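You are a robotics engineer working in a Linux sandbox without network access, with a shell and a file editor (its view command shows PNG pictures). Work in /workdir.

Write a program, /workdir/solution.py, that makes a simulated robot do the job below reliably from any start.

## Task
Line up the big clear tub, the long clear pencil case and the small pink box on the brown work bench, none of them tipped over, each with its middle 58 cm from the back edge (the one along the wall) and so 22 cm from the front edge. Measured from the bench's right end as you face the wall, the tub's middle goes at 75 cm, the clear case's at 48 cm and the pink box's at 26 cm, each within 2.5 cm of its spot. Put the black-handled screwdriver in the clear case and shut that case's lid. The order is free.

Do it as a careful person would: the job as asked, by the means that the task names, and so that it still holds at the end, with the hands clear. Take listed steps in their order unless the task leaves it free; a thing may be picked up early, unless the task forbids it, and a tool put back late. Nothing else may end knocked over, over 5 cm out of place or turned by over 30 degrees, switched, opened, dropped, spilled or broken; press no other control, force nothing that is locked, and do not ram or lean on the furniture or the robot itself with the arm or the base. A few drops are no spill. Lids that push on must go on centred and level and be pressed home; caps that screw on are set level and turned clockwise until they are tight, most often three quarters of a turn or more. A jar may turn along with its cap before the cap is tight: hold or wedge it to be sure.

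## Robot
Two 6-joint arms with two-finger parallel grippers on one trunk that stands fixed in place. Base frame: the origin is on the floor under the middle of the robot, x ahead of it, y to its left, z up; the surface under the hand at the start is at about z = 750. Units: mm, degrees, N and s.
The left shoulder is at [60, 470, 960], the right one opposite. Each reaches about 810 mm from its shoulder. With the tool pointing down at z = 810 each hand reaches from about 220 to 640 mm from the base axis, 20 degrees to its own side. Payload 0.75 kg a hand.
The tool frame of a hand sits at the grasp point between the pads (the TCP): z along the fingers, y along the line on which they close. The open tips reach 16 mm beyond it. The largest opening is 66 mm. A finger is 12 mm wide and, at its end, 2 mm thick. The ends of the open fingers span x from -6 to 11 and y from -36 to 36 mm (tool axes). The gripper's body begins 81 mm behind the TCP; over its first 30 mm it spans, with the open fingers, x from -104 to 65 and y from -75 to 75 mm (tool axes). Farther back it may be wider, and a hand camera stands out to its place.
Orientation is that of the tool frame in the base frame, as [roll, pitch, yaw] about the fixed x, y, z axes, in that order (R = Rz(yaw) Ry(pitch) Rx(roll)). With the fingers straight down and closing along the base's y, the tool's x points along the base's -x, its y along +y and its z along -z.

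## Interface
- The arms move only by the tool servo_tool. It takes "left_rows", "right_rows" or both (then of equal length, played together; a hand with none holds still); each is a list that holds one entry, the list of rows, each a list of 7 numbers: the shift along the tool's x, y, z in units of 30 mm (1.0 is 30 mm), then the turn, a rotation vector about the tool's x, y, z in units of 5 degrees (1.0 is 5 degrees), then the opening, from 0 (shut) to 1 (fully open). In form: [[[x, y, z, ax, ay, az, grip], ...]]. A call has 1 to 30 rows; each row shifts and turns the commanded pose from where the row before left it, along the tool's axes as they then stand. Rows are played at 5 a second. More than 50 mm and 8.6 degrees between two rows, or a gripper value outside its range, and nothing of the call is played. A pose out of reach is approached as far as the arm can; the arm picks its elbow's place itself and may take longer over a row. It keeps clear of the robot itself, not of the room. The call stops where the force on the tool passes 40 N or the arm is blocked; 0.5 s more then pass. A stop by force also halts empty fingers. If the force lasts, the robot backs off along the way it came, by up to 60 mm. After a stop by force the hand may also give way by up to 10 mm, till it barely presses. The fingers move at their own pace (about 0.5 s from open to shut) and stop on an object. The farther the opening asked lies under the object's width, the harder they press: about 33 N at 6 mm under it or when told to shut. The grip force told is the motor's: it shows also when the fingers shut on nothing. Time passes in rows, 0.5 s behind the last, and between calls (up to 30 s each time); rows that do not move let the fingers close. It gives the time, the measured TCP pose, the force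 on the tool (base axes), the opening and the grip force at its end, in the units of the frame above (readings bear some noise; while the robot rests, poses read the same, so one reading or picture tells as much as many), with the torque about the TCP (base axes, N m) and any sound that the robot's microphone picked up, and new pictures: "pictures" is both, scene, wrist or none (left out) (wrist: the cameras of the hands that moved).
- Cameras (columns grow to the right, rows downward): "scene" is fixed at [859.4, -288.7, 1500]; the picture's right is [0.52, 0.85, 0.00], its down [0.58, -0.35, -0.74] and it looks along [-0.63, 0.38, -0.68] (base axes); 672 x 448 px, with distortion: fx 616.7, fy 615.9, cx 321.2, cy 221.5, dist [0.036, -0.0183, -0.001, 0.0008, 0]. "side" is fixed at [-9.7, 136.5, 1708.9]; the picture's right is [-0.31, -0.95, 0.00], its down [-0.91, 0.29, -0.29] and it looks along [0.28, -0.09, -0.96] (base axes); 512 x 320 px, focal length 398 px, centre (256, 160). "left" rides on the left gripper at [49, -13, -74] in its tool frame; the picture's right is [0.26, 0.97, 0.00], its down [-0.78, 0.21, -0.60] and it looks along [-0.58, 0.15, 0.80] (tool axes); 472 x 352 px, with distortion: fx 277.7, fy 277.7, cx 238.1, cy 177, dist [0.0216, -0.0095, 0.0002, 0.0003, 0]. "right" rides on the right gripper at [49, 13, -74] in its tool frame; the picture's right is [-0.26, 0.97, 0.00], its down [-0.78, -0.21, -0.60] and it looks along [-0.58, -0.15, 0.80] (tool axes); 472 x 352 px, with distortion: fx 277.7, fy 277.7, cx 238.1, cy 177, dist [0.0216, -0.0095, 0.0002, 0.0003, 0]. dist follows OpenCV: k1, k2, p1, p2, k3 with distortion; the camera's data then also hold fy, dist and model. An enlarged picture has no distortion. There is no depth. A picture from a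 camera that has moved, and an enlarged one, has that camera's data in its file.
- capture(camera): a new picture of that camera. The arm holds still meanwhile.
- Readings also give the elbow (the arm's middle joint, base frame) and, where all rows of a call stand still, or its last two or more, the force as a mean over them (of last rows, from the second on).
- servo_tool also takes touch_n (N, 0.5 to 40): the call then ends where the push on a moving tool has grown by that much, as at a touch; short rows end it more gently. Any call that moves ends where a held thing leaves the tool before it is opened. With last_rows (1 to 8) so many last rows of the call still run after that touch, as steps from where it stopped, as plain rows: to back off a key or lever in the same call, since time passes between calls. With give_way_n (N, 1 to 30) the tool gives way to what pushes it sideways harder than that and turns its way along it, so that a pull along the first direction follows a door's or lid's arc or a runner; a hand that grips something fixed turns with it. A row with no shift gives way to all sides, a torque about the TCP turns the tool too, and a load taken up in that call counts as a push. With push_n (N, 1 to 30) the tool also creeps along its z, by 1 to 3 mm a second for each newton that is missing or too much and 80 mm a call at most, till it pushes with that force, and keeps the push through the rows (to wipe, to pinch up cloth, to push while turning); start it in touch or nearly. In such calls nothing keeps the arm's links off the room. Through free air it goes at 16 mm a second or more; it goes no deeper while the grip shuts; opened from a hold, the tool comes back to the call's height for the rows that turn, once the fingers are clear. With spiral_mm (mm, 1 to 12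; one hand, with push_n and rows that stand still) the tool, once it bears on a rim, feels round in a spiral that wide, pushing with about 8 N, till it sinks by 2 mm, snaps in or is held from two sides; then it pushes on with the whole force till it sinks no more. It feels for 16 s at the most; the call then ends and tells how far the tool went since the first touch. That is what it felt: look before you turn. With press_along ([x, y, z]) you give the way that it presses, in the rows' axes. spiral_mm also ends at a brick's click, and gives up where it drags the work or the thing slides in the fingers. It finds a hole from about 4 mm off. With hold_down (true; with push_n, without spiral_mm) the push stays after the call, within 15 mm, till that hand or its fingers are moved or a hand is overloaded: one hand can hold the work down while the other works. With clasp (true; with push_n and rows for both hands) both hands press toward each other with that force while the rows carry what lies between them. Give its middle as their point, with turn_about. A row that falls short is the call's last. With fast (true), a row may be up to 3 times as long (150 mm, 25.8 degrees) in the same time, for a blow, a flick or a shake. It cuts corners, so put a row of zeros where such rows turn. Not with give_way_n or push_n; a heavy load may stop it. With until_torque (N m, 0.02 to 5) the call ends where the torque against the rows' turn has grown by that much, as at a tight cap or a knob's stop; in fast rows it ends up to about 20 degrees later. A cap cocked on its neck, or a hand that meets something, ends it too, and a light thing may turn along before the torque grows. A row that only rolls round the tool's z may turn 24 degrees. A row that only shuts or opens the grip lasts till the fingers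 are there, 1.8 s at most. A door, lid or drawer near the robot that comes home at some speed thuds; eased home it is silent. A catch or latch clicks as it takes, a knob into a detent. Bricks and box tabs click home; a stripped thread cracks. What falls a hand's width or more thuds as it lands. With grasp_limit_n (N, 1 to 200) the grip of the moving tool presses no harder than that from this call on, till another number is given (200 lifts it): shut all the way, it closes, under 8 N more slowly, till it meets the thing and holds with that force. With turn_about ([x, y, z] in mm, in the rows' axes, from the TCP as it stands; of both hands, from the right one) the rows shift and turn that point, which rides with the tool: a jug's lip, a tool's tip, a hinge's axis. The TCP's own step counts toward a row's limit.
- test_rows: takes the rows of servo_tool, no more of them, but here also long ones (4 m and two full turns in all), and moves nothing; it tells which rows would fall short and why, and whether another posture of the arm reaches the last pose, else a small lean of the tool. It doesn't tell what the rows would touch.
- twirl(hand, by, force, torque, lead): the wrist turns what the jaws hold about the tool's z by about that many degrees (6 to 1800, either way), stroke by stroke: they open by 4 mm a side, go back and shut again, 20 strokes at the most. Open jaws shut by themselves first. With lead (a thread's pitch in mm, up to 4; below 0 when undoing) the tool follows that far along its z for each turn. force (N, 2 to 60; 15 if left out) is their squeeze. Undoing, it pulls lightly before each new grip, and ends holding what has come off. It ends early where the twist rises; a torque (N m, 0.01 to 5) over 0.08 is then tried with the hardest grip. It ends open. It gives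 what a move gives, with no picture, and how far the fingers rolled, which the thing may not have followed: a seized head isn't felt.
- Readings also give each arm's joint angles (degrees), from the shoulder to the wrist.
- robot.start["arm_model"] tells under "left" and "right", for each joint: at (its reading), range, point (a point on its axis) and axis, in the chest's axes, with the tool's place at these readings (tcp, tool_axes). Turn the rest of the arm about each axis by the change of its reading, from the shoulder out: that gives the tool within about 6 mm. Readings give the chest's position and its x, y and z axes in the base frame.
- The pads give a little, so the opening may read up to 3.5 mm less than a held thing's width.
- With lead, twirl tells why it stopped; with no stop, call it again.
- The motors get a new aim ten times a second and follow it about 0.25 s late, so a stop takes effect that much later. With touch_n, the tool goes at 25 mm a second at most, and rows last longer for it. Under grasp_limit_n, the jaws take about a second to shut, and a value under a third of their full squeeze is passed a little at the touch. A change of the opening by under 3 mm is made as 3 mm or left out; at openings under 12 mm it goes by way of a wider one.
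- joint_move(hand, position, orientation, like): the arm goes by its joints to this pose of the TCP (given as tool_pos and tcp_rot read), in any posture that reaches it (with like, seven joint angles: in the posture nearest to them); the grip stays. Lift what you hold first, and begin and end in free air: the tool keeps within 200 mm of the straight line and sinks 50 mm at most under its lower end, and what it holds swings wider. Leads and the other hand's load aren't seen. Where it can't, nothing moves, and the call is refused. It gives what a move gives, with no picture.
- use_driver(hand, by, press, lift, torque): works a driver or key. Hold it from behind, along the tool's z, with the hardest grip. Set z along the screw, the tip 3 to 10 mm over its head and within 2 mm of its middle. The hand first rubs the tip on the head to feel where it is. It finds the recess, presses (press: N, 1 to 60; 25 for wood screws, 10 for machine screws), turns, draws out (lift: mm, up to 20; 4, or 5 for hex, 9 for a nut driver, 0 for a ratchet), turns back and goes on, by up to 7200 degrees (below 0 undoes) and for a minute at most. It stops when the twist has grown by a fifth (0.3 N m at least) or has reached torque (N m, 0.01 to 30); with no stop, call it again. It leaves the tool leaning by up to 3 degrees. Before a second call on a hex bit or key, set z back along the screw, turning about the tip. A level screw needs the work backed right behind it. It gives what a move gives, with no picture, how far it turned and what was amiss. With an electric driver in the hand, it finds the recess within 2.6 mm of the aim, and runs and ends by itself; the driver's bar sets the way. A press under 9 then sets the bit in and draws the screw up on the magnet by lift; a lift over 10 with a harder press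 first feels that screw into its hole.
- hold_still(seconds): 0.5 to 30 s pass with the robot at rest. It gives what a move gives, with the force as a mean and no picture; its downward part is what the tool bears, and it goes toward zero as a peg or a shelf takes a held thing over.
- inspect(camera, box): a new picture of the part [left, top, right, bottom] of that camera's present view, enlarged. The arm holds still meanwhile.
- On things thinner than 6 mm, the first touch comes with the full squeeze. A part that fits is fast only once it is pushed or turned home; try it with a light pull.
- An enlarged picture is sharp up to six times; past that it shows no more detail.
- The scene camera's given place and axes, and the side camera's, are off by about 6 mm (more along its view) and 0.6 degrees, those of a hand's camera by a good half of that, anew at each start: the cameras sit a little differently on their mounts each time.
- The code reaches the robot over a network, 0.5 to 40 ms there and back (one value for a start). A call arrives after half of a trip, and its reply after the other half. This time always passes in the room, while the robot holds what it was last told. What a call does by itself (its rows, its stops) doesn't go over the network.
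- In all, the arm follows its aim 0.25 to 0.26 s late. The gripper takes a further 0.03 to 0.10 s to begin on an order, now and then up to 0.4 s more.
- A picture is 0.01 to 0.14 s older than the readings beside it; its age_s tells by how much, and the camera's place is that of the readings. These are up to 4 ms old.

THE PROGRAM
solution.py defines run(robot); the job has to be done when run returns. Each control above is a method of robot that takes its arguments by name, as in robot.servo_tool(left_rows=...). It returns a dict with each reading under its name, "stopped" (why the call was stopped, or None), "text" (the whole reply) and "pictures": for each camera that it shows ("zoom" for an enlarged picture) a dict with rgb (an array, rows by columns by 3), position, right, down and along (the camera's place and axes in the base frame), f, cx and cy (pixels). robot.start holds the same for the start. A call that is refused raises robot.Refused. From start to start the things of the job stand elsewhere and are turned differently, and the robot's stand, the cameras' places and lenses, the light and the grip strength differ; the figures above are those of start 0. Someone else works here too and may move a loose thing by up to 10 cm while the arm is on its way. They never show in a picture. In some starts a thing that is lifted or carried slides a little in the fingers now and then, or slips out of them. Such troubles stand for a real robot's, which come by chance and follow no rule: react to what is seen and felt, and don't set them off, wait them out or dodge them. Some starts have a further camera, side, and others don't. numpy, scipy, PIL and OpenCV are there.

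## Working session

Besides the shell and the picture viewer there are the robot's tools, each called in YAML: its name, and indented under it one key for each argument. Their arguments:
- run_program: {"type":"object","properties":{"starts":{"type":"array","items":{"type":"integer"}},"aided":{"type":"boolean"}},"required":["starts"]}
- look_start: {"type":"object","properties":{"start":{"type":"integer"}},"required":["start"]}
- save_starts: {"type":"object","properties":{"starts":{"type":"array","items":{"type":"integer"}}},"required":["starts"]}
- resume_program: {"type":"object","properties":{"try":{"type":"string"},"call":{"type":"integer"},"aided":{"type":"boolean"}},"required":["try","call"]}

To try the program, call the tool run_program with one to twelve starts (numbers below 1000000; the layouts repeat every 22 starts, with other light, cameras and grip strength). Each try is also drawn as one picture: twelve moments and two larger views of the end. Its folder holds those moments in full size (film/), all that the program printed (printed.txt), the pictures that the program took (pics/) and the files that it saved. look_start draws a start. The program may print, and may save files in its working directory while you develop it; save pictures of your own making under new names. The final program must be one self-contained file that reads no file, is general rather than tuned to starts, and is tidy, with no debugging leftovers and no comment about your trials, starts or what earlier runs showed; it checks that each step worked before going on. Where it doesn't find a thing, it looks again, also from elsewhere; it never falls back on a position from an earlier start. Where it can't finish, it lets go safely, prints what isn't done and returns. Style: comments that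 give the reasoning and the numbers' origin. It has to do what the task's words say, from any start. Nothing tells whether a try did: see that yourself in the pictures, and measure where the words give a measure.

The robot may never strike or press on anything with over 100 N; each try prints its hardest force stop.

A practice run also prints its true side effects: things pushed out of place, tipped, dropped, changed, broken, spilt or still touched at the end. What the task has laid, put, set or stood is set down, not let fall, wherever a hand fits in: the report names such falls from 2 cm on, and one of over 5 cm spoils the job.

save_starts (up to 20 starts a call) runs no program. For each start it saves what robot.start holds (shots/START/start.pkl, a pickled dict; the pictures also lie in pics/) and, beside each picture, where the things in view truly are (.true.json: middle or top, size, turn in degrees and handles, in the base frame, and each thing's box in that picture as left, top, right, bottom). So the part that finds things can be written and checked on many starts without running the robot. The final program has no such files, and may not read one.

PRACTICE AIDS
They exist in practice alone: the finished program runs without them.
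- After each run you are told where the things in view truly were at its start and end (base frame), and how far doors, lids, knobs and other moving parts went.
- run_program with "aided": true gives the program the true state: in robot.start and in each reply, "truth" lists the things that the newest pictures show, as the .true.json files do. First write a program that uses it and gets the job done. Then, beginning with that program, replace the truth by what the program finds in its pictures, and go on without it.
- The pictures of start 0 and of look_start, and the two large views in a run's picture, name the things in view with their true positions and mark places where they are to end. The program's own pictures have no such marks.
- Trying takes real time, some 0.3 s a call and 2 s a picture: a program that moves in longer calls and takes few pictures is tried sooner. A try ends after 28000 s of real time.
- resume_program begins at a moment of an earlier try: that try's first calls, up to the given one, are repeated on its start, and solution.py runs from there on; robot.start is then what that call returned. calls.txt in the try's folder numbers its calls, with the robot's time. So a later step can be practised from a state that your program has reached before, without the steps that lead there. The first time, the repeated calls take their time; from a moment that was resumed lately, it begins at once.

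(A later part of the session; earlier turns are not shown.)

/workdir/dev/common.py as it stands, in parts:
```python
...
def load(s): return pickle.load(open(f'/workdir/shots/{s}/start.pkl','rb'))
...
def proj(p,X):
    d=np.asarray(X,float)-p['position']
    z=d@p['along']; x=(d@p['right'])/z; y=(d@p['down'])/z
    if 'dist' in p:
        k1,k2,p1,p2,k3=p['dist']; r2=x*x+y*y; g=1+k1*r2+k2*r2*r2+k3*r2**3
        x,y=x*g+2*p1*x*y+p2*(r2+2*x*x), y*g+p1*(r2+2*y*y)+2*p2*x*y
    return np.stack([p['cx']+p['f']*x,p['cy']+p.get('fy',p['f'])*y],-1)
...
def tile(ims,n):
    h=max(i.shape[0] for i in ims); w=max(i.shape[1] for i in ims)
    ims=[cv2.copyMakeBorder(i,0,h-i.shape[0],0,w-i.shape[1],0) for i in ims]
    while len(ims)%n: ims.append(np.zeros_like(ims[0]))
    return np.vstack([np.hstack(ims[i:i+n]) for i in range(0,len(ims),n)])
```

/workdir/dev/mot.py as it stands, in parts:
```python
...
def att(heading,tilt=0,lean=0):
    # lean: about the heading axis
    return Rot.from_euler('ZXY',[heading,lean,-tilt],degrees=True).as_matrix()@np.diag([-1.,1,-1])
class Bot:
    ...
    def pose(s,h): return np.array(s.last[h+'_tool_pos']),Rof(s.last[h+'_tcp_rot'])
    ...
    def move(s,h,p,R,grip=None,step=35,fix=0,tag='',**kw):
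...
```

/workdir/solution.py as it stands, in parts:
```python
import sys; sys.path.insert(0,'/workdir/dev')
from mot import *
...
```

run_program:
  starts: [1,6,11,8]
  aided: true

```text
start 1: the program ran to its end; ended at 69 s after 84 calls; force stops 0; side effects: none; picture: runs/005_start1/film.png
truly, at the start (base frame, mm): clear pencil case middle [359.0, -101.0, 760.0], turned -90.0 degrees; work bench top [630.0, 160.0, 750.0], turned -90.0 degrees; screwdriver middle [270.0, 285.0, 758.0], turned 56.0 degrees; clear pencil case top [360.0, -101.0, 752.0], turned -90.0 degrees; clear pencil case lid middle [412.0, -101.0, 799.0], turned to 115.0 degrees (shut 0.0, open 115.0); storage tub middle [614.0, 267.0, 802.0], turned 96.0 degrees; pink box middle [368.0, -279.0, 761.0], turned -90.0 degrees; pink box lid middle [427.0, -279.0, 805.0], turned to 115.0 degrees (shut 0.0, open 115.0); plush flower middle [642.0, -99.0, 768.0]; artificial plant middle [633.0, 34.0, 781.0], turned -129.0 degrees; striped plush pig middle [734.0, -101.0, 776.0]
truly, at the end (base frame, mm): clear pencil case middle [359.0, -101.0, 760.0], turned -90.0 degrees; work bench top [630.0, 160.0, 750.0], turned -90.0 degrees; screwdriver middle [270.0, 285.0, 758.0], turned 56.0 degrees; clear pencil case top [360.0, -101.0, 752.0], turned -90.0 degrees; clear pencil case lid middle [412.0, -101.0, 799.0], turned to 115.0 degrees (shut 0.0, open 115.0); storage tub middle [614.0, 267.0, 802.0], turned 96.0 degrees; pink box middle [368.0, -279.0, 761.0], turned -90.0 degrees; pink box lid middle [427.0, -279.0, 805.0], turned to 115.0 degrees (shut 0.0, open 115.0); plush flower middle [642.0, -99.0, 768.0]; artificial plant middle [633.0, 34.0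, 781.0], turned -129.0 degrees; striped plush pig middle [734.0, -101.0, 776.0]; drive stick middle [762.0, -154.0, 787.0], turned to -0.0 degrees (shut 0.0, open 25.0)
truly, parts that move: clear pencil case lid turns from 0 (shut) to 115 (open) degrees: 115 at the start, 115 to 115 on the way, 115 at the end; pink box lid turns from 0 (shut) to 115 (open) degrees: 115 at the start, 115 to 115 on the way, 115 at the end; drive stick turns from 0 (shut) to 25 (open) degrees: -0 at the start, -0 to -0 on the way, -0 at the end; light button slides from 0 (shut) to 3 (open) mm: -0 at the start, -0 to -0 on the way, -0 at the end
19.0, 1075.4] [ 0.9  1.  -4.6] [179.2, -0.3, -179.8] F [6.9, -1.6, -0.8] gap 66.0 0.0 []
8.5 right 0 [367.4, -338.5, 1020.9] [-0.6  0.5 -0.1] [179.8, -15.3, 179.7] F [-12.9, -4.4, -3.6] gap 66.0 0.0 []
12.4 right 1 [367.9, -338.4, 1020.8] [-0.1  0.6 -0.2] [179.9, -9.9, -89.9] F [14.9, 7.0, 3.9] gap 66.0 0.0 []
15.3 right 2 [328.8, -310.0, 887.4] [-3.2 -1.  -3.6] [179.5, -0.1, -89.9] F [-8.2, -6.4, -0.9] gap 66.0 0.0 []
17.1 right 3 [332.2, -298.4, 830.3] [ 0.2  0.6 -0.7] [-179.9, 10.3, -89.9] F [0.8, 2.1, 6.2] gap 66.0 0.0 []
19.5 right 4 [332.6, -299.5, 892.7] [ 0.6 -0.5  1.7] [-180.0, 10.1, -90.0] F [0.7, -1.3, -9.2] gap 66.0 0.0 []
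24.2 right 5 [333.0, -299.4, 891.4] [ 1.  -0.4  0.4] [-179.8, 0.1, 179.8] F [-11.1, -6.0, -0.5] gap 66.0 0.1 []
26.9 right 6 [359.5, -159.9, 1019.5] [ 0.5  1.1 -0.5] [180.0, -0.2, -134.9] F [-3.9, -5.5, -1.4] gap 66.0 0.1 []
29.6 right 7 [327.5, -200.8, 918.9] [ 0.5  0.2 -1.1] [-179.9, 0.2, -90.0] F [10.6, 11.0, -2.6] gap 66.0 0.0 []
32.2 right 8 [326.9, -172.2, 858.4] [-0.1 -1.2 -1.6] [179.8, 14.9, -90.1] F [-4.1, -4.8, 3.0] gap 66.0 0.1 []
34.0 right 9 [327.5, -159.8, 809.6] [ 0.5  1.2 -0.4] [-179.7, 15.2, -89.9] F [1.7, 2.5, 6.4] gap 66.0 0.1 []
36.6 right 10 [327.5, -161.4, 891.7] [ 0.5 -0.4  1.7] [-180.0, 14.9, -90.0] F [0.4, -1.9, -7.6] gap 66.0 0.1 []
41.3 right 11 [327.2, -159.5, 889.8] [ 0.2  1.5 -0.2] [180.0, -0.1, -179.9] F [1.1, 0.6, 4.8] gap 66.0 0.1 []
44.3 right  [249.6, -518.6, 1072.8] [-0.4  1.4 -7.2] [179.5, -1.7, -179.7] F [2.7, -0.5, -7.0] gap 66.0 0.0 []
47.0 left 0 [463.3, 266.0, 1081.5] [-0.7 -1.  -0.5] [180.0, -0.5, 179.5] F [-19.5, 10.5, -12.1] gap 66.0 0.0 []
50.9 left 1 [509.3, 307.0, 1002.0] [0.3 0.  0. ] [-179.8, -0.2, 89.7] F [5.7, -0.6, 8.0] gap 66.0 0.0 []
53.5 left 2 [509.0, 266.5, 909.3] [ 0.  -0.5 -2.7] [179.9, 0.1, 90.2] F [6.2, -1.3, 4.0] gap 66.0 0.0 []
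56.4 left 3 [268.6, 345.0, 1018.5] [-1.4  0.   0.5] [-179.7, -0.1, 90.0] F [10.6, -6.0, 3.5] gap 66.0 0.0 []
59.2 left 4 [269.9, 316.3, 886.4] [-0.1  1.3 -1.6] [179.9, -0.1, 90.1] F [-3.2, 2.2, 1.2] gap 66.0 0.2 []
63.3 left 5 [358.6, 17.8, 958.0] [-0.4 -1.2 -2. ] [-179.8, -0.2, 90.0] F [-10.3, 16.0, -6.1] gap 66.0 0.0 []
65.4 left 6 [358.6, -62.2, 889.7] [-0.4 -1.2 -0.3] [-180.0, 25.6, 90.0] F [3.1, -6.2, 6.3] gap 66.0 0.1 []
66.4 left 7 [359.3, -61.4, 820.9] [ 0.3 -0.4  0.9] [-179.8, 25.0, 90.0] F [4.4, -5.7, 5.4] gap 66.0 0.0 []
68.8 left 8 [361.5, -62.8, 896.0] [ 2.5 -1.8  6. ] [179.5, 25.4, 89.9] F [17.1, -23.2, -0.1] gap 66.0 0.2 []

start 6: the program ran to its end; ended at 70 s after 84 calls; force stops 0; side effects: none; picture: runs/005_start6/film.png
truly, at the start (base frame, mm): clear pencil case middle [330.0, -129.0, 760.0], turned -90.0 degrees; work bench top [630.0, 110.0, 750.0], turned -90.0 degrees; screwdriver middle [283.0, 244.0, 758.0], turned 177.0 degrees; clear pencil case top [331.0, -129.0, 752.0], turned -90.0 degrees; clear pencil case lid middle [383.0, -129.0, 799.0], turned to 115.0 degrees (shut 0.0, open 115.0); storage tub middle [570.0, 210.0, 802.0], turned -90.0 degrees; pink box middle [344.0, -409.0, 761.0], turned -90.0 degrees; pink box lid middle [403.0, -409.0, 805.0], turned to 115.0 degrees (shut 0.0, open 115.0); plush flower middle [642.0, -149.0, 768.0]; artificial plant middle [633.0, -16.0, 781.0], turned -129.0 degrees
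truly, at the end (base frame, mm): clear pencil case middle [330.0, -129.0, 760.0], turned -90.0 degrees; work bench top [630.0, 110.0, 750.0], turned -90.0 degrees; screwdriver middle [283.0, 244.0, 758.0], turned 177.0 degrees; clear pencil case top [331.0, -129.0, 752.0], turned -90.0 degrees; clear pencil case lid middle [383.0, -129.0, 799.0], turned to 115.0 degrees (shut 0.0, open 115.0); storage tub middle [570.0, 210.0, 802.0], turned -90.0 degrees; pink box middle [344.0, -409.0, 761.0], turned -90.0 degrees; pink box lid middle [403.0, -409.0, 805.0], turned to 115.0 degrees (shut 0.0, open 115.0); artificial plant middle [633.0, -16.0, 781.0], turned -129.0 degrees; plush flower middle [642.0, -149.0, 768.0]; striped plush pig middle [734.0, -151.0, 776.0]
truly, parts that move: clear pencil case lid turns from 0 (shut) to 115 (open) degrees: 115 at the start, 115 to 115 on the way, 115 at the end; pink box lid turns from 0 (shut) to 115 (open) degrees: 115 at the start, 115 to 115 on the way, 115 at the end; drive stick turns from 0 (shut) to 25 (open) degrees: -0 at the start, -0 to -0 on the way, -0 at the end
  [253.4, -520.3, 1076.9] [ 3.4 -0.3 -3.1] [179.5, -0.2, 180.0] F [9.1, -1.8, 2.4] gap 66.0 0.1 []
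8.5 right 0 [344.7, -469.2, 1020.7] [ 0.7 -0.2 -0.3] [179.9, -15.4, -179.9] F [-14.9, -0.3, -6.6] gap 66.0 0.0 []
12.4 right 1 [344.1, -468.6, 1020.8] [ 0.1  0.4 -0.2] [180.0, -10.2, -90.0] F [14.4, 0.6, 5.0] gap 66.0 0.1 []
14.6 right 2 [307.6, -438.3, 890.1] [-0.4  0.7 -0.9] [-179.8, 0.1, -90.0] F [0.2, 1.5, 6.6] gap 66.0 0.0 []
15.6 right 3 [308.6, -429.3, 832.2] [ 0.6 -0.3  1.2] [179.8, 9.8, -89.8] F [2.9, 0.0, 7.5] gap 66.0 0.1 []
18.1 right 4 [308.5, -429.0, 892.4] [0.5 0.  1.4] [-179.9, 9.8, -90.2] F [-2.6, -0.8, -8.5] gap 66.0 0.1 []
22.7 right 5 [309.4, -428.8, 892.1] [1.4 0.2 1.1] [-179.9, 0.2, -180.0] F [-4.1, -0.9, 2.8] gap 66.0 0.0 []
25.7 right 6 [330.7, -188.1, 1020.1] [0.7 0.9 0.1] [180.0, -0.1, -135.0] F [-11.9, -12.1, -8.7] gap 66.0 0.2 []
28.4 right 7 [297.8, -228.2, 919.7] [-0.2  0.8 -0.3] [179.9, -0.2, -89.7] F [12.1, 12.5, -0.2] gap 66.0 0.0 []
30.4 right 8 [298.6, -198.9, 859.6] [ 0.6  0.1 -0.4] [-179.8, 15.4, -90.4] F [1.2, 1.0, 6.1] gap 66.0 0.0 []
33.0 right 9 [294.7, -189.9, 807.1] [-3.3 -0.9 -2.9] [179.4, 14.6, -90.0] F [-7.2, -5.7, 3.6] gap 66.0 0.0 []
35.9 right 10 [299.6, -188.1, 892.1] [1.6 0.9 2.1] [-179.4, 15.3, -90.1] F [5.9, 5.3, -5.9] gap 66.0 0.0 []
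39.8 right 11 [297.1, -189.1, 890.4] [-0.9 -0.1  0.4] [-179.8, -0.2, -179.9] F [-9.0, -11.8, -1.7] gap 66.0 0.1 []
42.6 right  [251.1, -516.1, 1072.0] [ 1.1  3.9 -8. ] [179.5, -1.0, -180.0] F [0.2, 0.3, -9.7] gap 66.0 0.1 []
46.1 left 0 [420.7, 209.3, 1081.8] [ 0.7 -0.7 -0.2] [179.7, 0.4, 179.9] F [-17.2, 13.5, -11.5] gap 66.0 0.0 []
50.0 left 1 [464.9, 249.9, 1001.5] [-0.1 -0.1 -0.5] [-179.6, -0.1, 89.8] F [4.0, -2.7, 6.9] gap 66.0 0.1 []
52.8 left 2 [463.4, 210.5, 908.4] [-1.6  0.5 -3.6] [-179.6, -0.2, 89.7] F [-10.6, 6.8, -2.3] gap 66.0 0.0 []
56.3 left 3 [281.2, 304.9, 1019.0] [-1.8  0.9  1. ] [179.9, 0.0, 89.9] F [8.8, -7.3, 3.5] gap 66.0 0.1 []
58.5 left 4 [283.2, 273.3, 887.0] [ 0.2 -0.7 -1. ] [180.0, 0.0, 90.0] F [1.9, -0.1, 7.9] gap 66.0 0.1 []
62.5 left 5 [329.7, -9.7, 960.3] [-0.3 -0.7  0.3] [179.9, 0.1, 89.9] F [-15.3, 27.8, -7.9] gap 66.0 0.1 []
65.5 left 6 [329.4, -88.3, 883.4] [-0.6  0.7 -6.6] [-179.7, 24.7, 90.1] F [8.3, -14.1, 2.4] gap 66.0 0.2 []
68.0 left 7 [330.2, -86.6, 814.9] [ 0.2  2.4 -5.1] [180.0, 24.8, 90.0] F [-10.2, 20.0, 1.7] gap 66.0 0.0 []
70.0 left 8 [329.4, -88.5, 889.8] [-0.6  0.5 -0.2] [-179.9, 24.7, 90.2] F [2.2, -2.2, -7.1] gap 66.0 0.2 []

start 11: the program ran to its end; ended at 65 s after 81 calls; force stops 0; side effects: none; picture: runs/005_start11/film.png
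truly, at the start (base frame, mm): clear pencil case middle [261.0, -130.0, 760.0], turned -90.0 degrees; work bench top [580.0, 110.0, 750.0], turned -90.0 degrees; screwdriver middle [243.0, 70.0, 758.0], turned -120.0 degrees; clear pencil case top [261.0, -130.0, 752.0], turned -90.0 degrees; clear pencil case lid middle [313.0, -130.0, 799.0], turned to 115.0 degrees (shut 0.0, open 115.0); storage tub middle [505.0, 316.0, 802.0], turned 90.0 degrees; pink box middle [247.0, -292.0, 761.0], turned -90.0 degrees; pink box lid middle [305.0, -292.0, 805.0], turned to 115.0 degrees (shut 0.0, open 115.0); artificial plant middle [583.0, -16.0, 781.0], turned -129.0 degrees; plush flower middle [592.0, -149.0, 768.0]; striped plush pig middle [684.0, -151.0, 776.0]; drive stick middle [712.0, -204.0, 787.0], turned to -0.0 degrees (shut 0.0, open 25.0)
truly, at the end (base frame, mm): clear pencil case middle [261.0, -130.0, 760.0], turned -90.0 degrees; work bench top [580.0, 110.0, 750.0], turned -90.0 degrees; screwdriver middle [243.0, 70.0, 758.0], turned -120.0 degrees; clear pencil case top [261.0, -130.0, 752.0], turned -90.0 degrees; clear pencil case lid middle [313.0, -130.0, 799.0], turned to 115.0 degrees (shut 0.0, open 115.0); storage tub middle [505.0, 316.0, 802.0], turned 90.0 degrees; pink box middle [247.0, -292.0, 761.0], turned -90.0 degrees; pink box lid middle [305.0, -292.0, 805.0], turned to 115.0 degrees (shut 0.0, open 115.0); artificial plant middle [583.0, -16.0, 781.0], turned -129.0 degrees; plush flower middle [592.0, -149.0, 768.0]; striped plush pig middle [684.0, -151.0, 776.0]
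truly, parts that move: clear pencil case lid turns from 0 (shut) to 115 (open) degrees: 115 at the start, 115 to 115 on the way, 115 at the end; pink box lid turns from 0 (shut) to 115 (open) degrees: 115 at the start, 115 to 115 on the way, 115 at the end; drive stick turns from 0 (shut) to 25 (open) degrees: -0 at the start, -0 to -0 on the way, -0 at the end

5.7 right  [252.0, -520.1, 1075.1] [ 2.  -0.1 -4.9] [179.2, -0.8, -179.8] F [6.0, -1.6, -1.5] gap 65.9 0.1 []
9.2 right 0 [246.8, -349.7, 1020.8] [-0.2  2.3 -0.2] [179.9, -15.1, -179.8] F [-6.0, -2.1, -0.9] gap 65.9 0.1 []
13.1 right 1 [247.8, -351.4, 1021.3] [0.8 0.6 0.3] [-179.8, -9.9, -90.1] F [9.7, 5.6, 1.8] gap 65.9 0.1 []
15.2 right 2 [210.5, -321.2, 889.9] [-0.5  0.8 -1.1] [180.0, 0.0, -89.7] F [0.5, 0.6, 7.2] gap 65.9 0.1 []
17.6 right 3 [209.9, -317.7, 855.2] [-1.1 -5.7 24.2] [179.9, 5.8, -90.2] F [-1.4, 0.4, 7.3] gap 65.9 0.2 []
19.3 right 4 [211.1, -311.4, 890.6] [ 0.1  0.6 -0.4] [179.7, 9.9, -90.0] F [0.8, 3.0, -10.8] gap 65.9 0.0 []
23.2 right 5 [211.5, -311.3, 890.8] [ 0.5  0.7 -0.2] [179.8, -0.1, 179.9] F [-8.2, -5.5, -0.7] gap 65.9 0.1 []
26.0 right 6 [262.1, -189.5, 1020.6] [1.1 0.5 0.6] [-179.7, -0.3, -134.9] F [-7.2, -9.9, -4.5] gap 65.9 0.1 []
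28.7 right 7 [229.4, -229.9, 918.8] [ 0.4  0.1 -1.2] [179.9, 0.3, -89.6] F [7.3, 12.6, -1.0] gap 65.9 0.1 []
30.8 right 8 [229.2, -201.0, 859.0] [ 0.2 -1.  -1. ] [179.9, 15.1, -90.0] F [-1.4, -1.4, 6.5] gap 65.9 0.1 []
33.2 right 9 [230.3, -191.1, 817.0] [ 1.3 -1.1  7. ] [179.9, 15.2, -90.2] F [1.5, 0.9, 7.2] gap 65.9 0.1 []
35.2 right 10 [227.9, -190.1, 890.7] [-1.1 -0.1  0.7] [179.9, 14.6, -89.8] F [2.5, 2.2, -8.9] gap 65.9 0.1 []
40.3 right 11 [229.2, -188.9, 890.4] [0.2 1.1 0.4] [179.8, 0.1, 179.8] F [-3.3, -3.8, 3.0] gap 65.9 0.2 []
43.1 right  [249.6, -518.8, 1075.1] [-0.4  1.2 -4.9] [179.9, -0.3, -179.7] F [-7.8, 2.8, -7.3] gap 65.9 0.0 []
45.8 left 0 [355.4, 315.4, 1082.2] [ 0.4 -0.6  0.2] [179.6, 0.2, -180.0] F [-11.6, 5.9, -9.6] gap 65.9 0.0 []
49.6 left 1 [399.8, 355.3, 1002.4] [-0.2 -0.7  0.4] [-179.8, 0.1, 89.5] F [0.6, -1.3, 6.7] gap 65.9 0.1 []
52.5 left 2 [398.6, 316.8, 908.8] [-1.4  0.8 -3.2] [-179.6, -0.2, 89.9] F [-3.6, 2.3, -2.1] gap 65.9 0.0 []
55.4 left 3 [242.4, 129.7, 1018.5] [-0.6 -0.3  0.5] [179.7, -0.1, 90.0] F [-6.0, 13.3, -4.6] gap 65.9 0.0 []
57.4 left 4 [242.4, 99.5, 887.0] [-0.6 -0.5 -1. ] [-179.9, -0.1, 90.0] F [-0.1, 3.1, 3.7] gap 65.9 0.0 []
60.3 left 5 [260.2, -12.3, 958.7] [-0.8 -2.3 -1.3] [179.8, -0.1, 89.9] F [4.2, -10.5, 4.7] gap 65.9 0.1 []
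62.4 left 6 [261.3, -90.2, 889.9] [ 0.3 -0.2 -0.1] [-179.8, 25.3, 90.1] F [0.7, -2.4, 6.2] gap 65.9 0.1 []
63.3 left 7 [262.0, -90.9, 820.4] [ 1.  -0.9  0.4] [180.0, 25.0, 90.0] F [2.7, -3.7, 5.6] gap 65.9 0.2 []
65.0 left 8 [261.0, -88.6, 889.6] [ 0.   1.4 -0.4] [-180.0, 24.5, 90.3] F [1.1, -0.8, -7.4] gap 65.9 0.0 []

start 8: the program ran to its end; ended at 69 s after 87 calls; force stops 0; side effects: none; picture: runs/005_start8/film.png
truly, at the start (base frame, mm): clear pencil case middle [419.0, -30.0, 760.0], turned -90.0 degrees; work bench top [680.0, 160.0, 750.0], turned -90.0 degrees; screwdriver middle [328.0, 168.0, 758.0], turned -30.0 degrees; clear pencil case top [420.0, -30.0, 752.0], turned -90.0 degrees; clear pencil case lid middle [472.0, -30.0, 799.0], turned to 115.0 degrees (shut 0.0, open 115.0); storage tub middle [639.0, 298.0, 802.0], turned -6.0 degrees; pink box middle [410.0, -249.0, 761.0], turned -90.0 degrees; pink box lid middle [469.0, -249.0, 805.0], turned to 115.0 degrees (shut 0.0, open 115.0)
truly, at the end (base frame, mm): clear pencil case middle [419.0, -30.0, 760.0], turned -90.0 degrees; work bench top [680.0, 160.0, 750.0], turned -90.0 degrees; screwdriver middle [328.0, 168.0, 758.0], turned -30.0 degrees; clear pencil case top [420.0, -30.0, 752.0], turned -90.0 degrees; clear pencil case lid middle [472.0, -30.0, 799.0], turned to 115.0 degrees (shut 0.0, open 115.0); storage tub middle [639.0, 298.0, 802.0], turned -6.0 degrees; pink box middle [410.0, -249.0, 761.0], turned -90.0 degrees; pink box lid middle [469.0, -249.0, 805.0], turned to 115.0 degrees (shut 0.0, open 115.0); artificial plant middle [683.0, 34.0, 781.0], turned -129.0 degrees; plush flower middle [692.0, -99.0, 768.0]; striped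 plush pig middle [784.0, -101.0, 776.0]; drive stick middle [812.0, -154.0, 787.0], turned to -0.0 degrees (shut 0.0, open 25.0); plush puppy middle [840.0, 31.0, 768.0]
truly, parts that move: clear pencil case lid turns from 0 (shut) to 115 (open) degrees: 115 at the start, 115 to 115 on the way, 115 at the end; pink box lid turns from 0 (shut) to 115 (open) degrees: 115 at the start, 115 to 115 on the way, 115 at the end; drive stick turns from 0 (shut) to 25 (open) degrees: -0 at the start, -0 to -0 on the way, -0 at the end
5 right  [252.7, -520.5, 1076.0] [ 2.7 -0.5 -4. ] [178.9, -0.5, -179.9] F [10.7, -3.0, 4.7] gap 66.0 0.0 []
9.1 right 0 [410.6, -307.2, 1021.1] [0.6 1.8 0.1] [-179.7, -15.1, -180.0] F [-11.1, -4.9, -3.5] gap 66.0 0.1 []
13.0 right 1 [409.9, -308.4, 1021.1] [-0.1  0.6  0.1] [-179.9, -10.0, -89.6] F [15.8, 6.8, 1.1] gap 66.0 0.1 []
15.0 right 2 [374.2, -278.5, 890.3] [ 0.2  0.5 -0.7] [-179.9, -0.1, -89.8] F [-1.4, -1.5, 5.5] gap 66.0 0.0 []
17.4 right 3 [373.1, -269.1, 826.1] [-0.9 -0.1 -4.9] [179.8, 10.1, -90.1] F [-8.1, -2.7, -1.0] gap 66.0 0.1 []
19.8 right 4 [375.0, -267.4, 893.8] [1.  1.6 2.8] [-179.5, 10.1, -89.8] F [14.4, 6.6, -3.1] gap 66.0 0.1 []
23.6 right 5 [373.1, -268.3, 891.4] [-0.9  0.7  0.4] [179.9, -0.1, 180.0] F [-11.9, -5.9, -1.5] gap 66.0 0.1 []
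27.0 right 6 [419.0, -88.4, 1012.2] [ 0.   1.6 -7.8] [180.0, -0.9, -134.6] F [12.8, 12.7, 6.6] gap 66.0 0.1 []
29.6 right 7 [386.9, -129.6, 920.9] [-0.1  0.4  0.9] [-179.9, 0.3, -89.7] F [9.7, 12.0, -3.4] gap 66.0 0.0 []
31.5 right 8 [387.4, -100.8, 860.1] [ 0.4 -0.8  0.1] [-179.8, 15.4, -89.9] F [1.8, 1.3, 6.5] gap 66.0 0.0 []
33.8 right 9 [386.8, -88.9, 808.5] [-0.2  1.1 -1.5] [180.0, 15.1, -90.0] F [-6.9, -7.3, 3.8] gap 66.0 0.1 []
35.7 right 10 [386.3, -89.5, 890.5] [-0.7  0.5  0.5] [-179.9, 14.9, -89.8] F [7.7, 9.5, -3.2] gap 66.0 0.0 []
39.7 right 11 [387.1, -90.0, 891.2] [0.1 0.  1.2] [-180.0, 0.1, 179.8] F [-7.7, -8.5, 2.4] gap 66.0 0.1 []
43.0 right  [254.0, -517.3, 1073.4] [ 4.   2.7 -6.6] [179.2, -1.4, -179.8] F [2.9, 0.5, -7.3] gap 66.0 0.0 []
47.1 left 0 [491.9, 298.7, 1083.5] [2.9 0.7 1.5] [-179.7, 0.4, -180.0] F [4.9, -3.4, 6.6] gap 66.0 0.1 []
51.9 left 1 [533.4, 338.3, 998.2] [-0.6  0.3 -3.8] [-179.8, -0.1, 89.8] F [-19.0, 6.1, -6.3] gap 66.0 0.2 []
54.4 left 2 [532.4, 296.6, 905.9] [-1.6 -1.4 -6.1] [-179.5, -0.2, 90.2] F [13.0, -6.0, 2.5] gap 66.0 0.1 []
57.8 left 3 [325.1, 227.6, 1017.2] [-2.9 -0.4 -0.8] [-179.7, 0.0, 90.0] F [6.3, -7.5, -0.5] gap 66.0 0.2 []
59.8 left 4 [328.0, 198.0, 888.8] [0.  0.  0.8] [179.7, 0.2, 90.2] F [2.0, -2.0, 5.3] gap 66.0 0.0 []
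62.1 left 5 [418.7, 90.4, 960.1] [-0.3  0.4  0.1] [-180.0, -0.1, 90.0] F [-13.4, 15.4, -3.1] gap 66.0 0.0 []
64.8 left 6 [416.7, 10.4, 883.3] [-2.3  0.4 -6.7] [-179.0, 24.7, 90.4] F [-9.9, 9.0, -3.6] gap 66.0 0.1 []
66.6 left 7 [419.8, 9.7, 820.7] [ 0.8 -0.3  0.7] [179.9, 25.3, 90.2] F [3.3, -3.8, 4.8] gap 66.0 0.1 []
68.9 left 8 [420.1, 8.3, 894.4] [ 1.1 -1.7  4.4] [179.5, 25.4, 89.9] F [16.5, -16.8, -2.3] gap 66.0 0.0 []
```

```bash
cd /workdir; cat >> dev/common.py <<'E'
def rrect(a,b,r,n=6):
    P=[]
    for k,(sx,sy) in enumerate([(1,1),(-1,1),(-1,-1),(1,-1)]):
        for t in np.linspace(0,np.pi/2,n)+k*np.pi/2: P.append([sx*(a-r)+r*np.cos(t),sy*(b-r)+r*np.sin(t)])
    P=np.array(P+[P[0]]); 
    return np.vstack([np.linspace(P[i],P[i+1],6,endpoint=False) for i in range(len(P)-1)]+[P[-1:]])
def boxlines(c,w,l,h,ang=115,yaw=0):
    P=rrect(w/2,l/2,6); rim=np.c_[P,np.full(len(P),h)]; bot=np.c_[P,np.zeros(len(P))]
    a=np.radians(ang); d=w/2+1.5-P[:,0]
    lid=np.c_[w/2+1.5-d*np.cos(a),P[:,1],h+d*np.sin(a)]
    cy,sy=np.cos(np.radians(yaw)),np.sin(np.radians(yaw)); R=np.array([[cy,-sy,0],[sy,cy,0],[0,0,1]])
    return [x@R.T+[c[0],c[1],750] for x in (rim,bot,lid)]
def draw(im,p,lines,col=(0,255,0),s=1):
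    for L in lines:
        z=(L-p['position'])@p['along']
        if z.min()<20: continue
        q=proj(p,L)
        if np.abs(q).max()>5000: continue
        cv2.polylines(im,[np.int32((q+0.5)*s*16-8)],False,col,1,cv2.LINE_AA,4)
def truthlines(T):
    out=[]
    c=T['clear pencil case']; out+=boxlines(c['centre'],62.5,193,20,T['clear pencil case lid']['now'],c['yaw']+90)
    c=T['pink box']; out+=boxlines(c['centre'],71,102,22,T['pink box lid']['now'],c['yaw']+90)
    s=T['screwdriver']; a=np.radians(s['yaw']); u=np.array([np.cos(a),np.sin(a),0]); out.append(np.linspace(s['centre']-67*u,s['centre']+67*u,10))
    t=T['storage tub']; a=np.linspace(0,2*np.pi,90); n=3.3; r=108.5/(np.abs(np.cos(a))**n+np.abs(np.sin(a))**n)**(1/n); y=np.radians(t['yaw'])
    out.append(np.c_[t['centre'][0]+r*np.cos(a+y),t['centre'][1]+r*np.sin(a+y),np.full(90,854)])
    b=T['work bench_top']['top']
    for y0 in range(0,900,100): out.append(np.linspace([b[0]-400,b[1]-660+y0,750],[b[0]-400,b[1]-560+y0,750],5))
    for x0 in range(0,800,100): out.append(np.linspace([b[0]-400+x0,b[1]-660,750],[b[0]-300+x0,b[1]-660,750],5))
    return out
E
python3 - <<'E'
import sys; sys.path.insert(0,'/workdir/dev')
from common import *
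for s in (1,11):
    L=pickle.load(open(f'runs/005_start{s}/log.pkl','rb'))
    ims=[]
    for e in L:
        if e['tag'] in ('r0','r1','r2','r3','r5','r7','r9','l0','l1','l3','l5','l7'):
            im=cv2.convertScaleAbs(e['pic']['rgb'][:,:,::-1].copy(),alpha=1.3); draw(im,e['pic'],truthlines(e['T'])); cv2.putText(im,e['tag'],(5,20),0,0.7,(0,255,255),2); ims.append(im)
    cv2.imwrite(f'dev/a{s}.jpg',tile(ims,4),[1,90])
E
```

```text
(no output)
```

View /workdir/dev/a1.jpg

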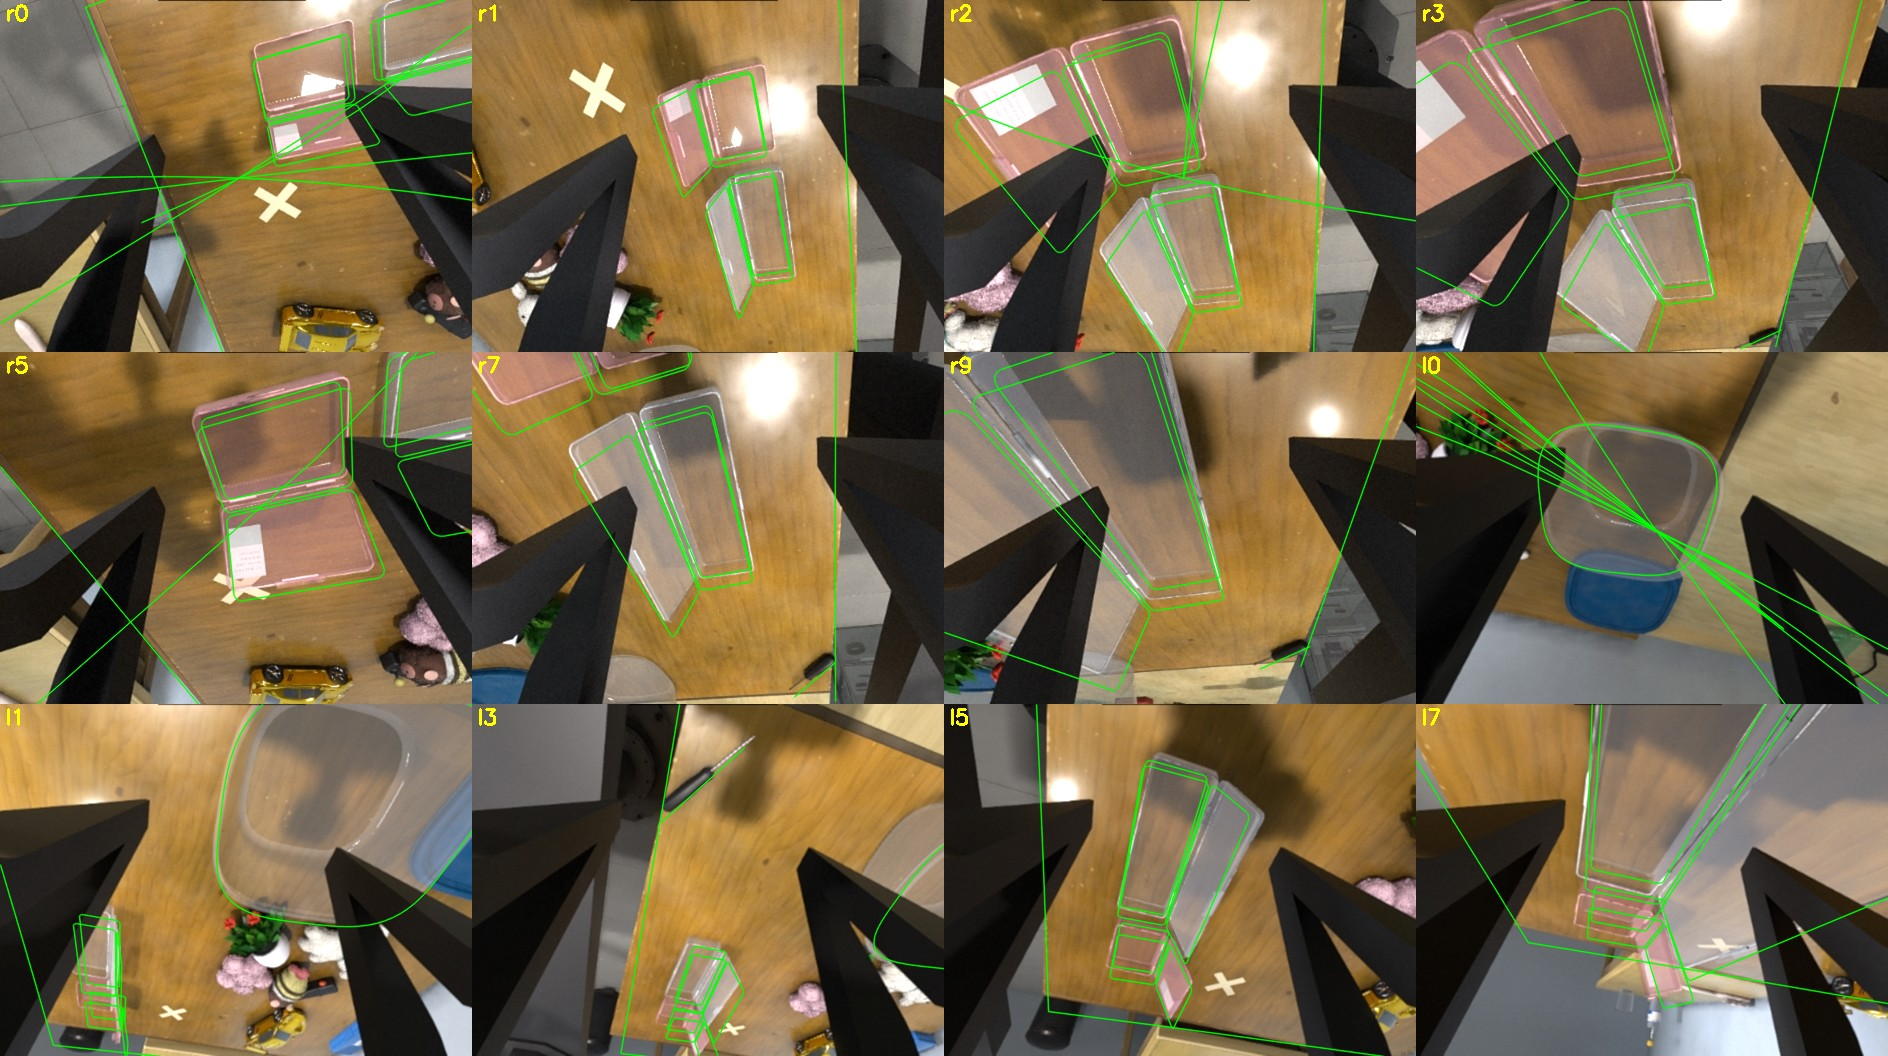

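View /workdir/dev/a11.jpg

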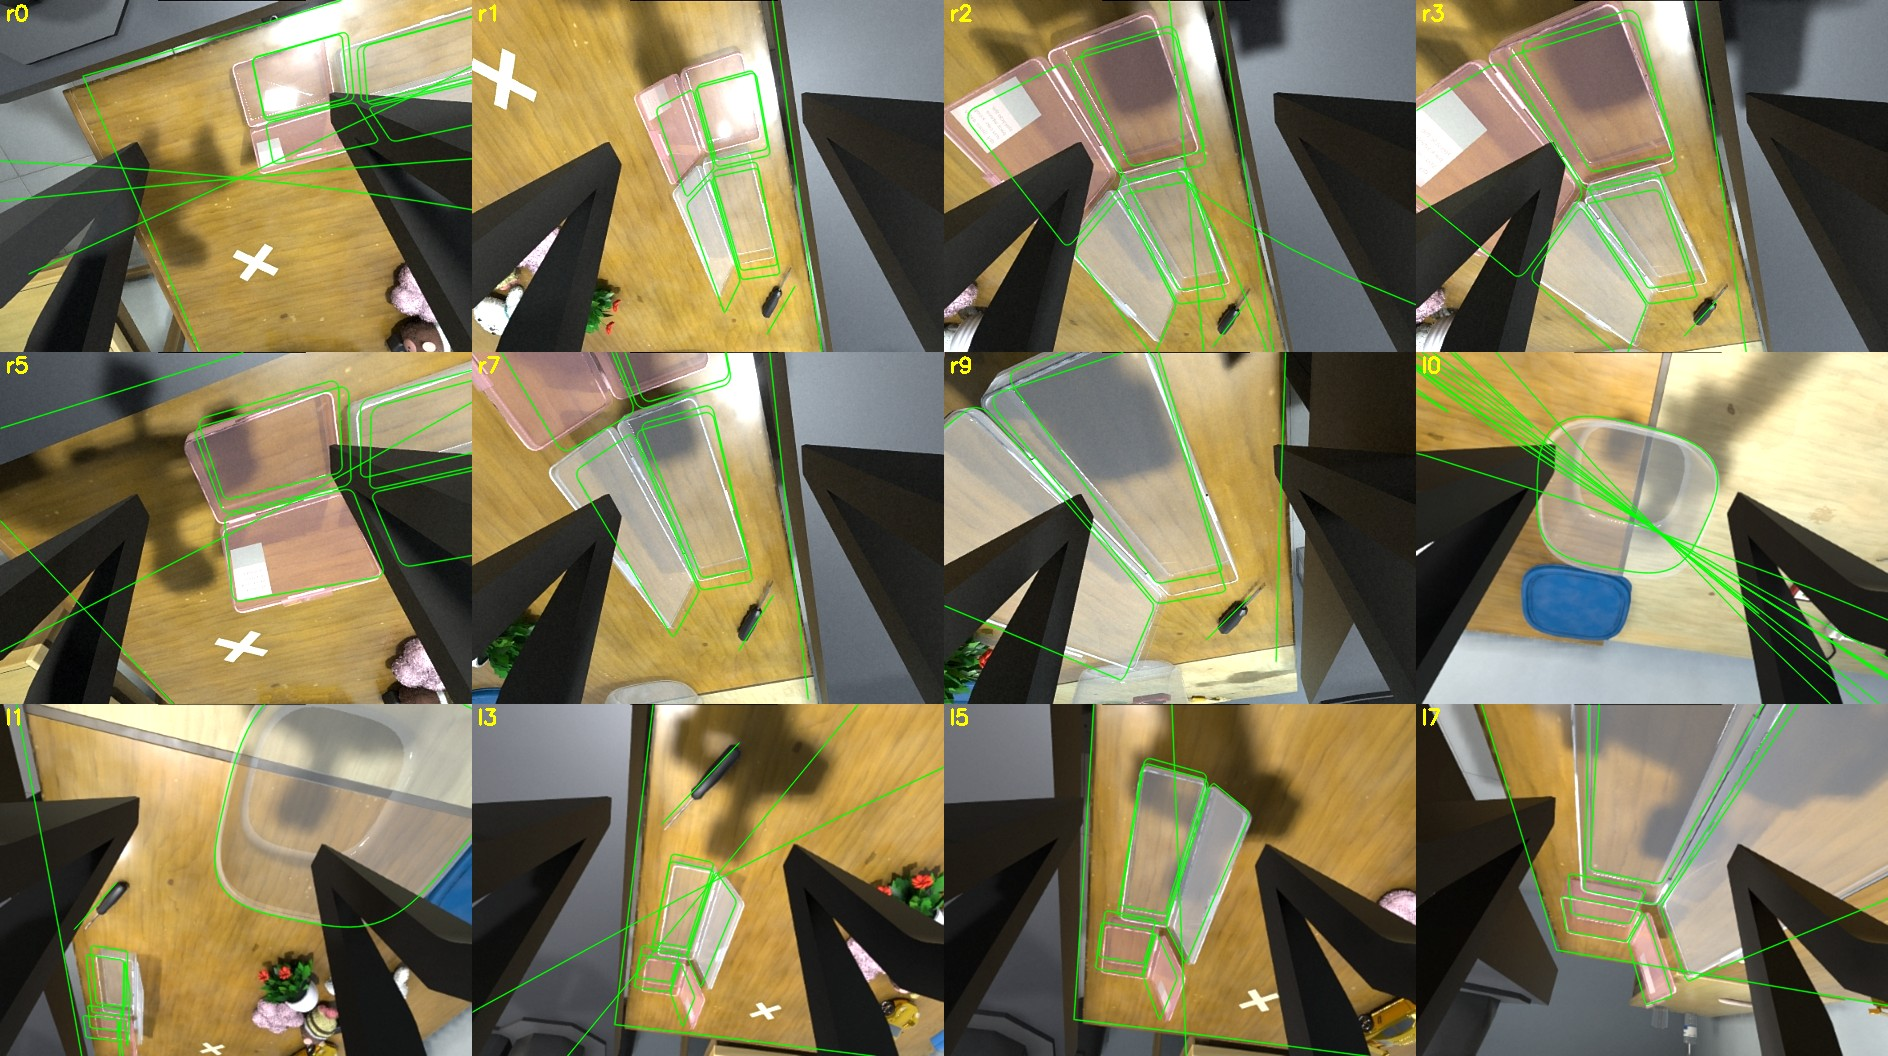

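```bash
cd /workdir; python3 - <<'E'
import sys; sys.path.insert(0,'/workdir/dev')
from common import *
rows=[]
for s,cam,tag in ((11,'scene_zoom','clear pencil case'),(11,'scene_zoom','storage tub'),(8,'right','r7'),(6,'left','l1')):
    L=pickle.load(open(f'runs/005_start{s}/log.pkl','rb'))
    e=[e for e in L if e['cam']==cam and e['tag']==tag][0]
    rgb=e['pic']['rgb']; f=np.log(cv2.GaussianBlur(rgb.astype(np.float32),(0,0),0.8)+8)
    chi=f[...,2]-f[...,0]; lb=f[...,2]
    g=lambda a,lo,hi: cv2.cvtColor(np.uint8(np.clip((a-lo)/(hi-lo),0,1)*255),8)
    rows+= [cv2.resize(x,(540,380)) for x in (rgb[:,:,::-1].copy(),g(chi,-1.3,0.1),g(lb,3,5.5))]
cv2.imwrite('dev/a.jpg',tile(rows,3),[1,88])
E
```

```text
(no output)
```

View /workdir/dev/a.jpg

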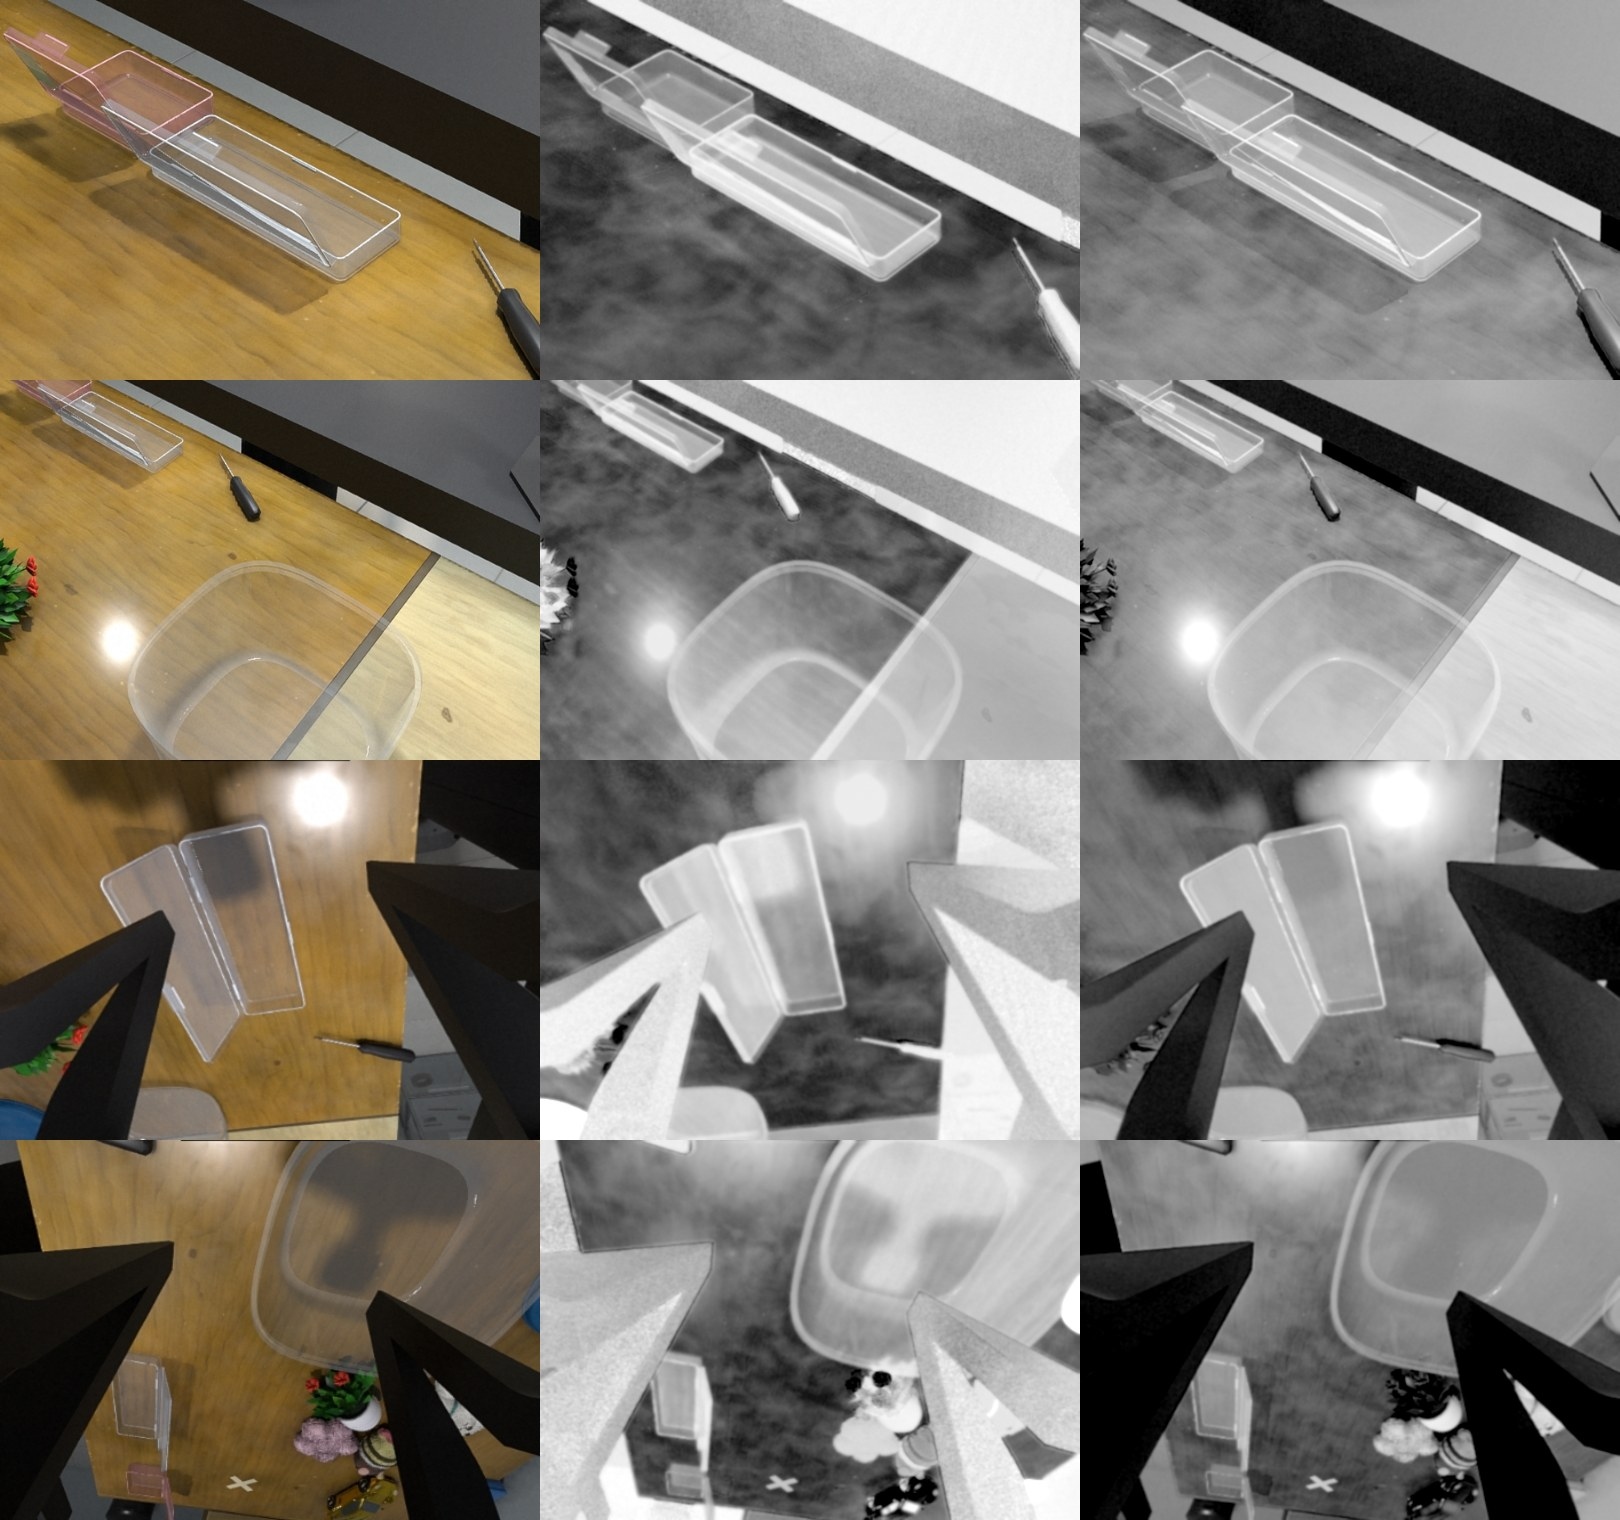

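```bash
cd /workdir; cat > solution.py <<'E'
import sys; sys.path.insert(0,'/workdir/dev')
from mot import *
def path_rows(b,h,poses,gap):
    p0,R0=b.pose(h); out=[]
    for p,R in poses:
        p=np.array(p,float)
        out.append([*map(float,R0.T@(p-p0)/30),*map(float,Rot.from_matrix(R0.T@R).as_rotvec(degrees=True)/5),gap/66]); p0,R0=p,R
    return out
def run(robot):
    b=Bot(robot)
    b.move('left',[330,300,1000],att(0)); b.move('right',[330,-350,1000],att(0))
    def ok(h,x,y,A,gap=30,z=769):
        r=robot.test_rows(**{h+'_rows':[path_rows(b,h,[([x+40,y,950],A),([x+40,y,z],A),([x,y,z],A)],gap)]})
        return 'fall short' not in r['text'], r['text']
    print(ok('right',300,-350,att(0))[1]); print(ok('right',200,-350,att(0))[1])
    for h,y,A in [('right',-350,(0,0,0)),('right',-350,(0,10,0)),('right',-350,(0,-10,0)),('right',-350,(90,0,0)),('left',100,(0,0,0)),('left',100,(0,25,0)),('left',100,(-90,0,0)),('left',100,(-90,25,0)),('left',100,(-90,25,-10)),('left',100,(-90,25,10)),('left',100,(-45,25,0)),('left',100,(-135,25,0)),('left',100,(-180,25,0)),('left',100,(-180,0,0))]:
        lo,hi=170,330
        for i in range(5):
            m=(lo+hi)/2
            o,t=ok(h,m,y,att(*A))
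            if o: hi=m
            else: lo=m; tt=t
        print(h,A,hi,tt[40:130])
E
```

```text
(no output)
```

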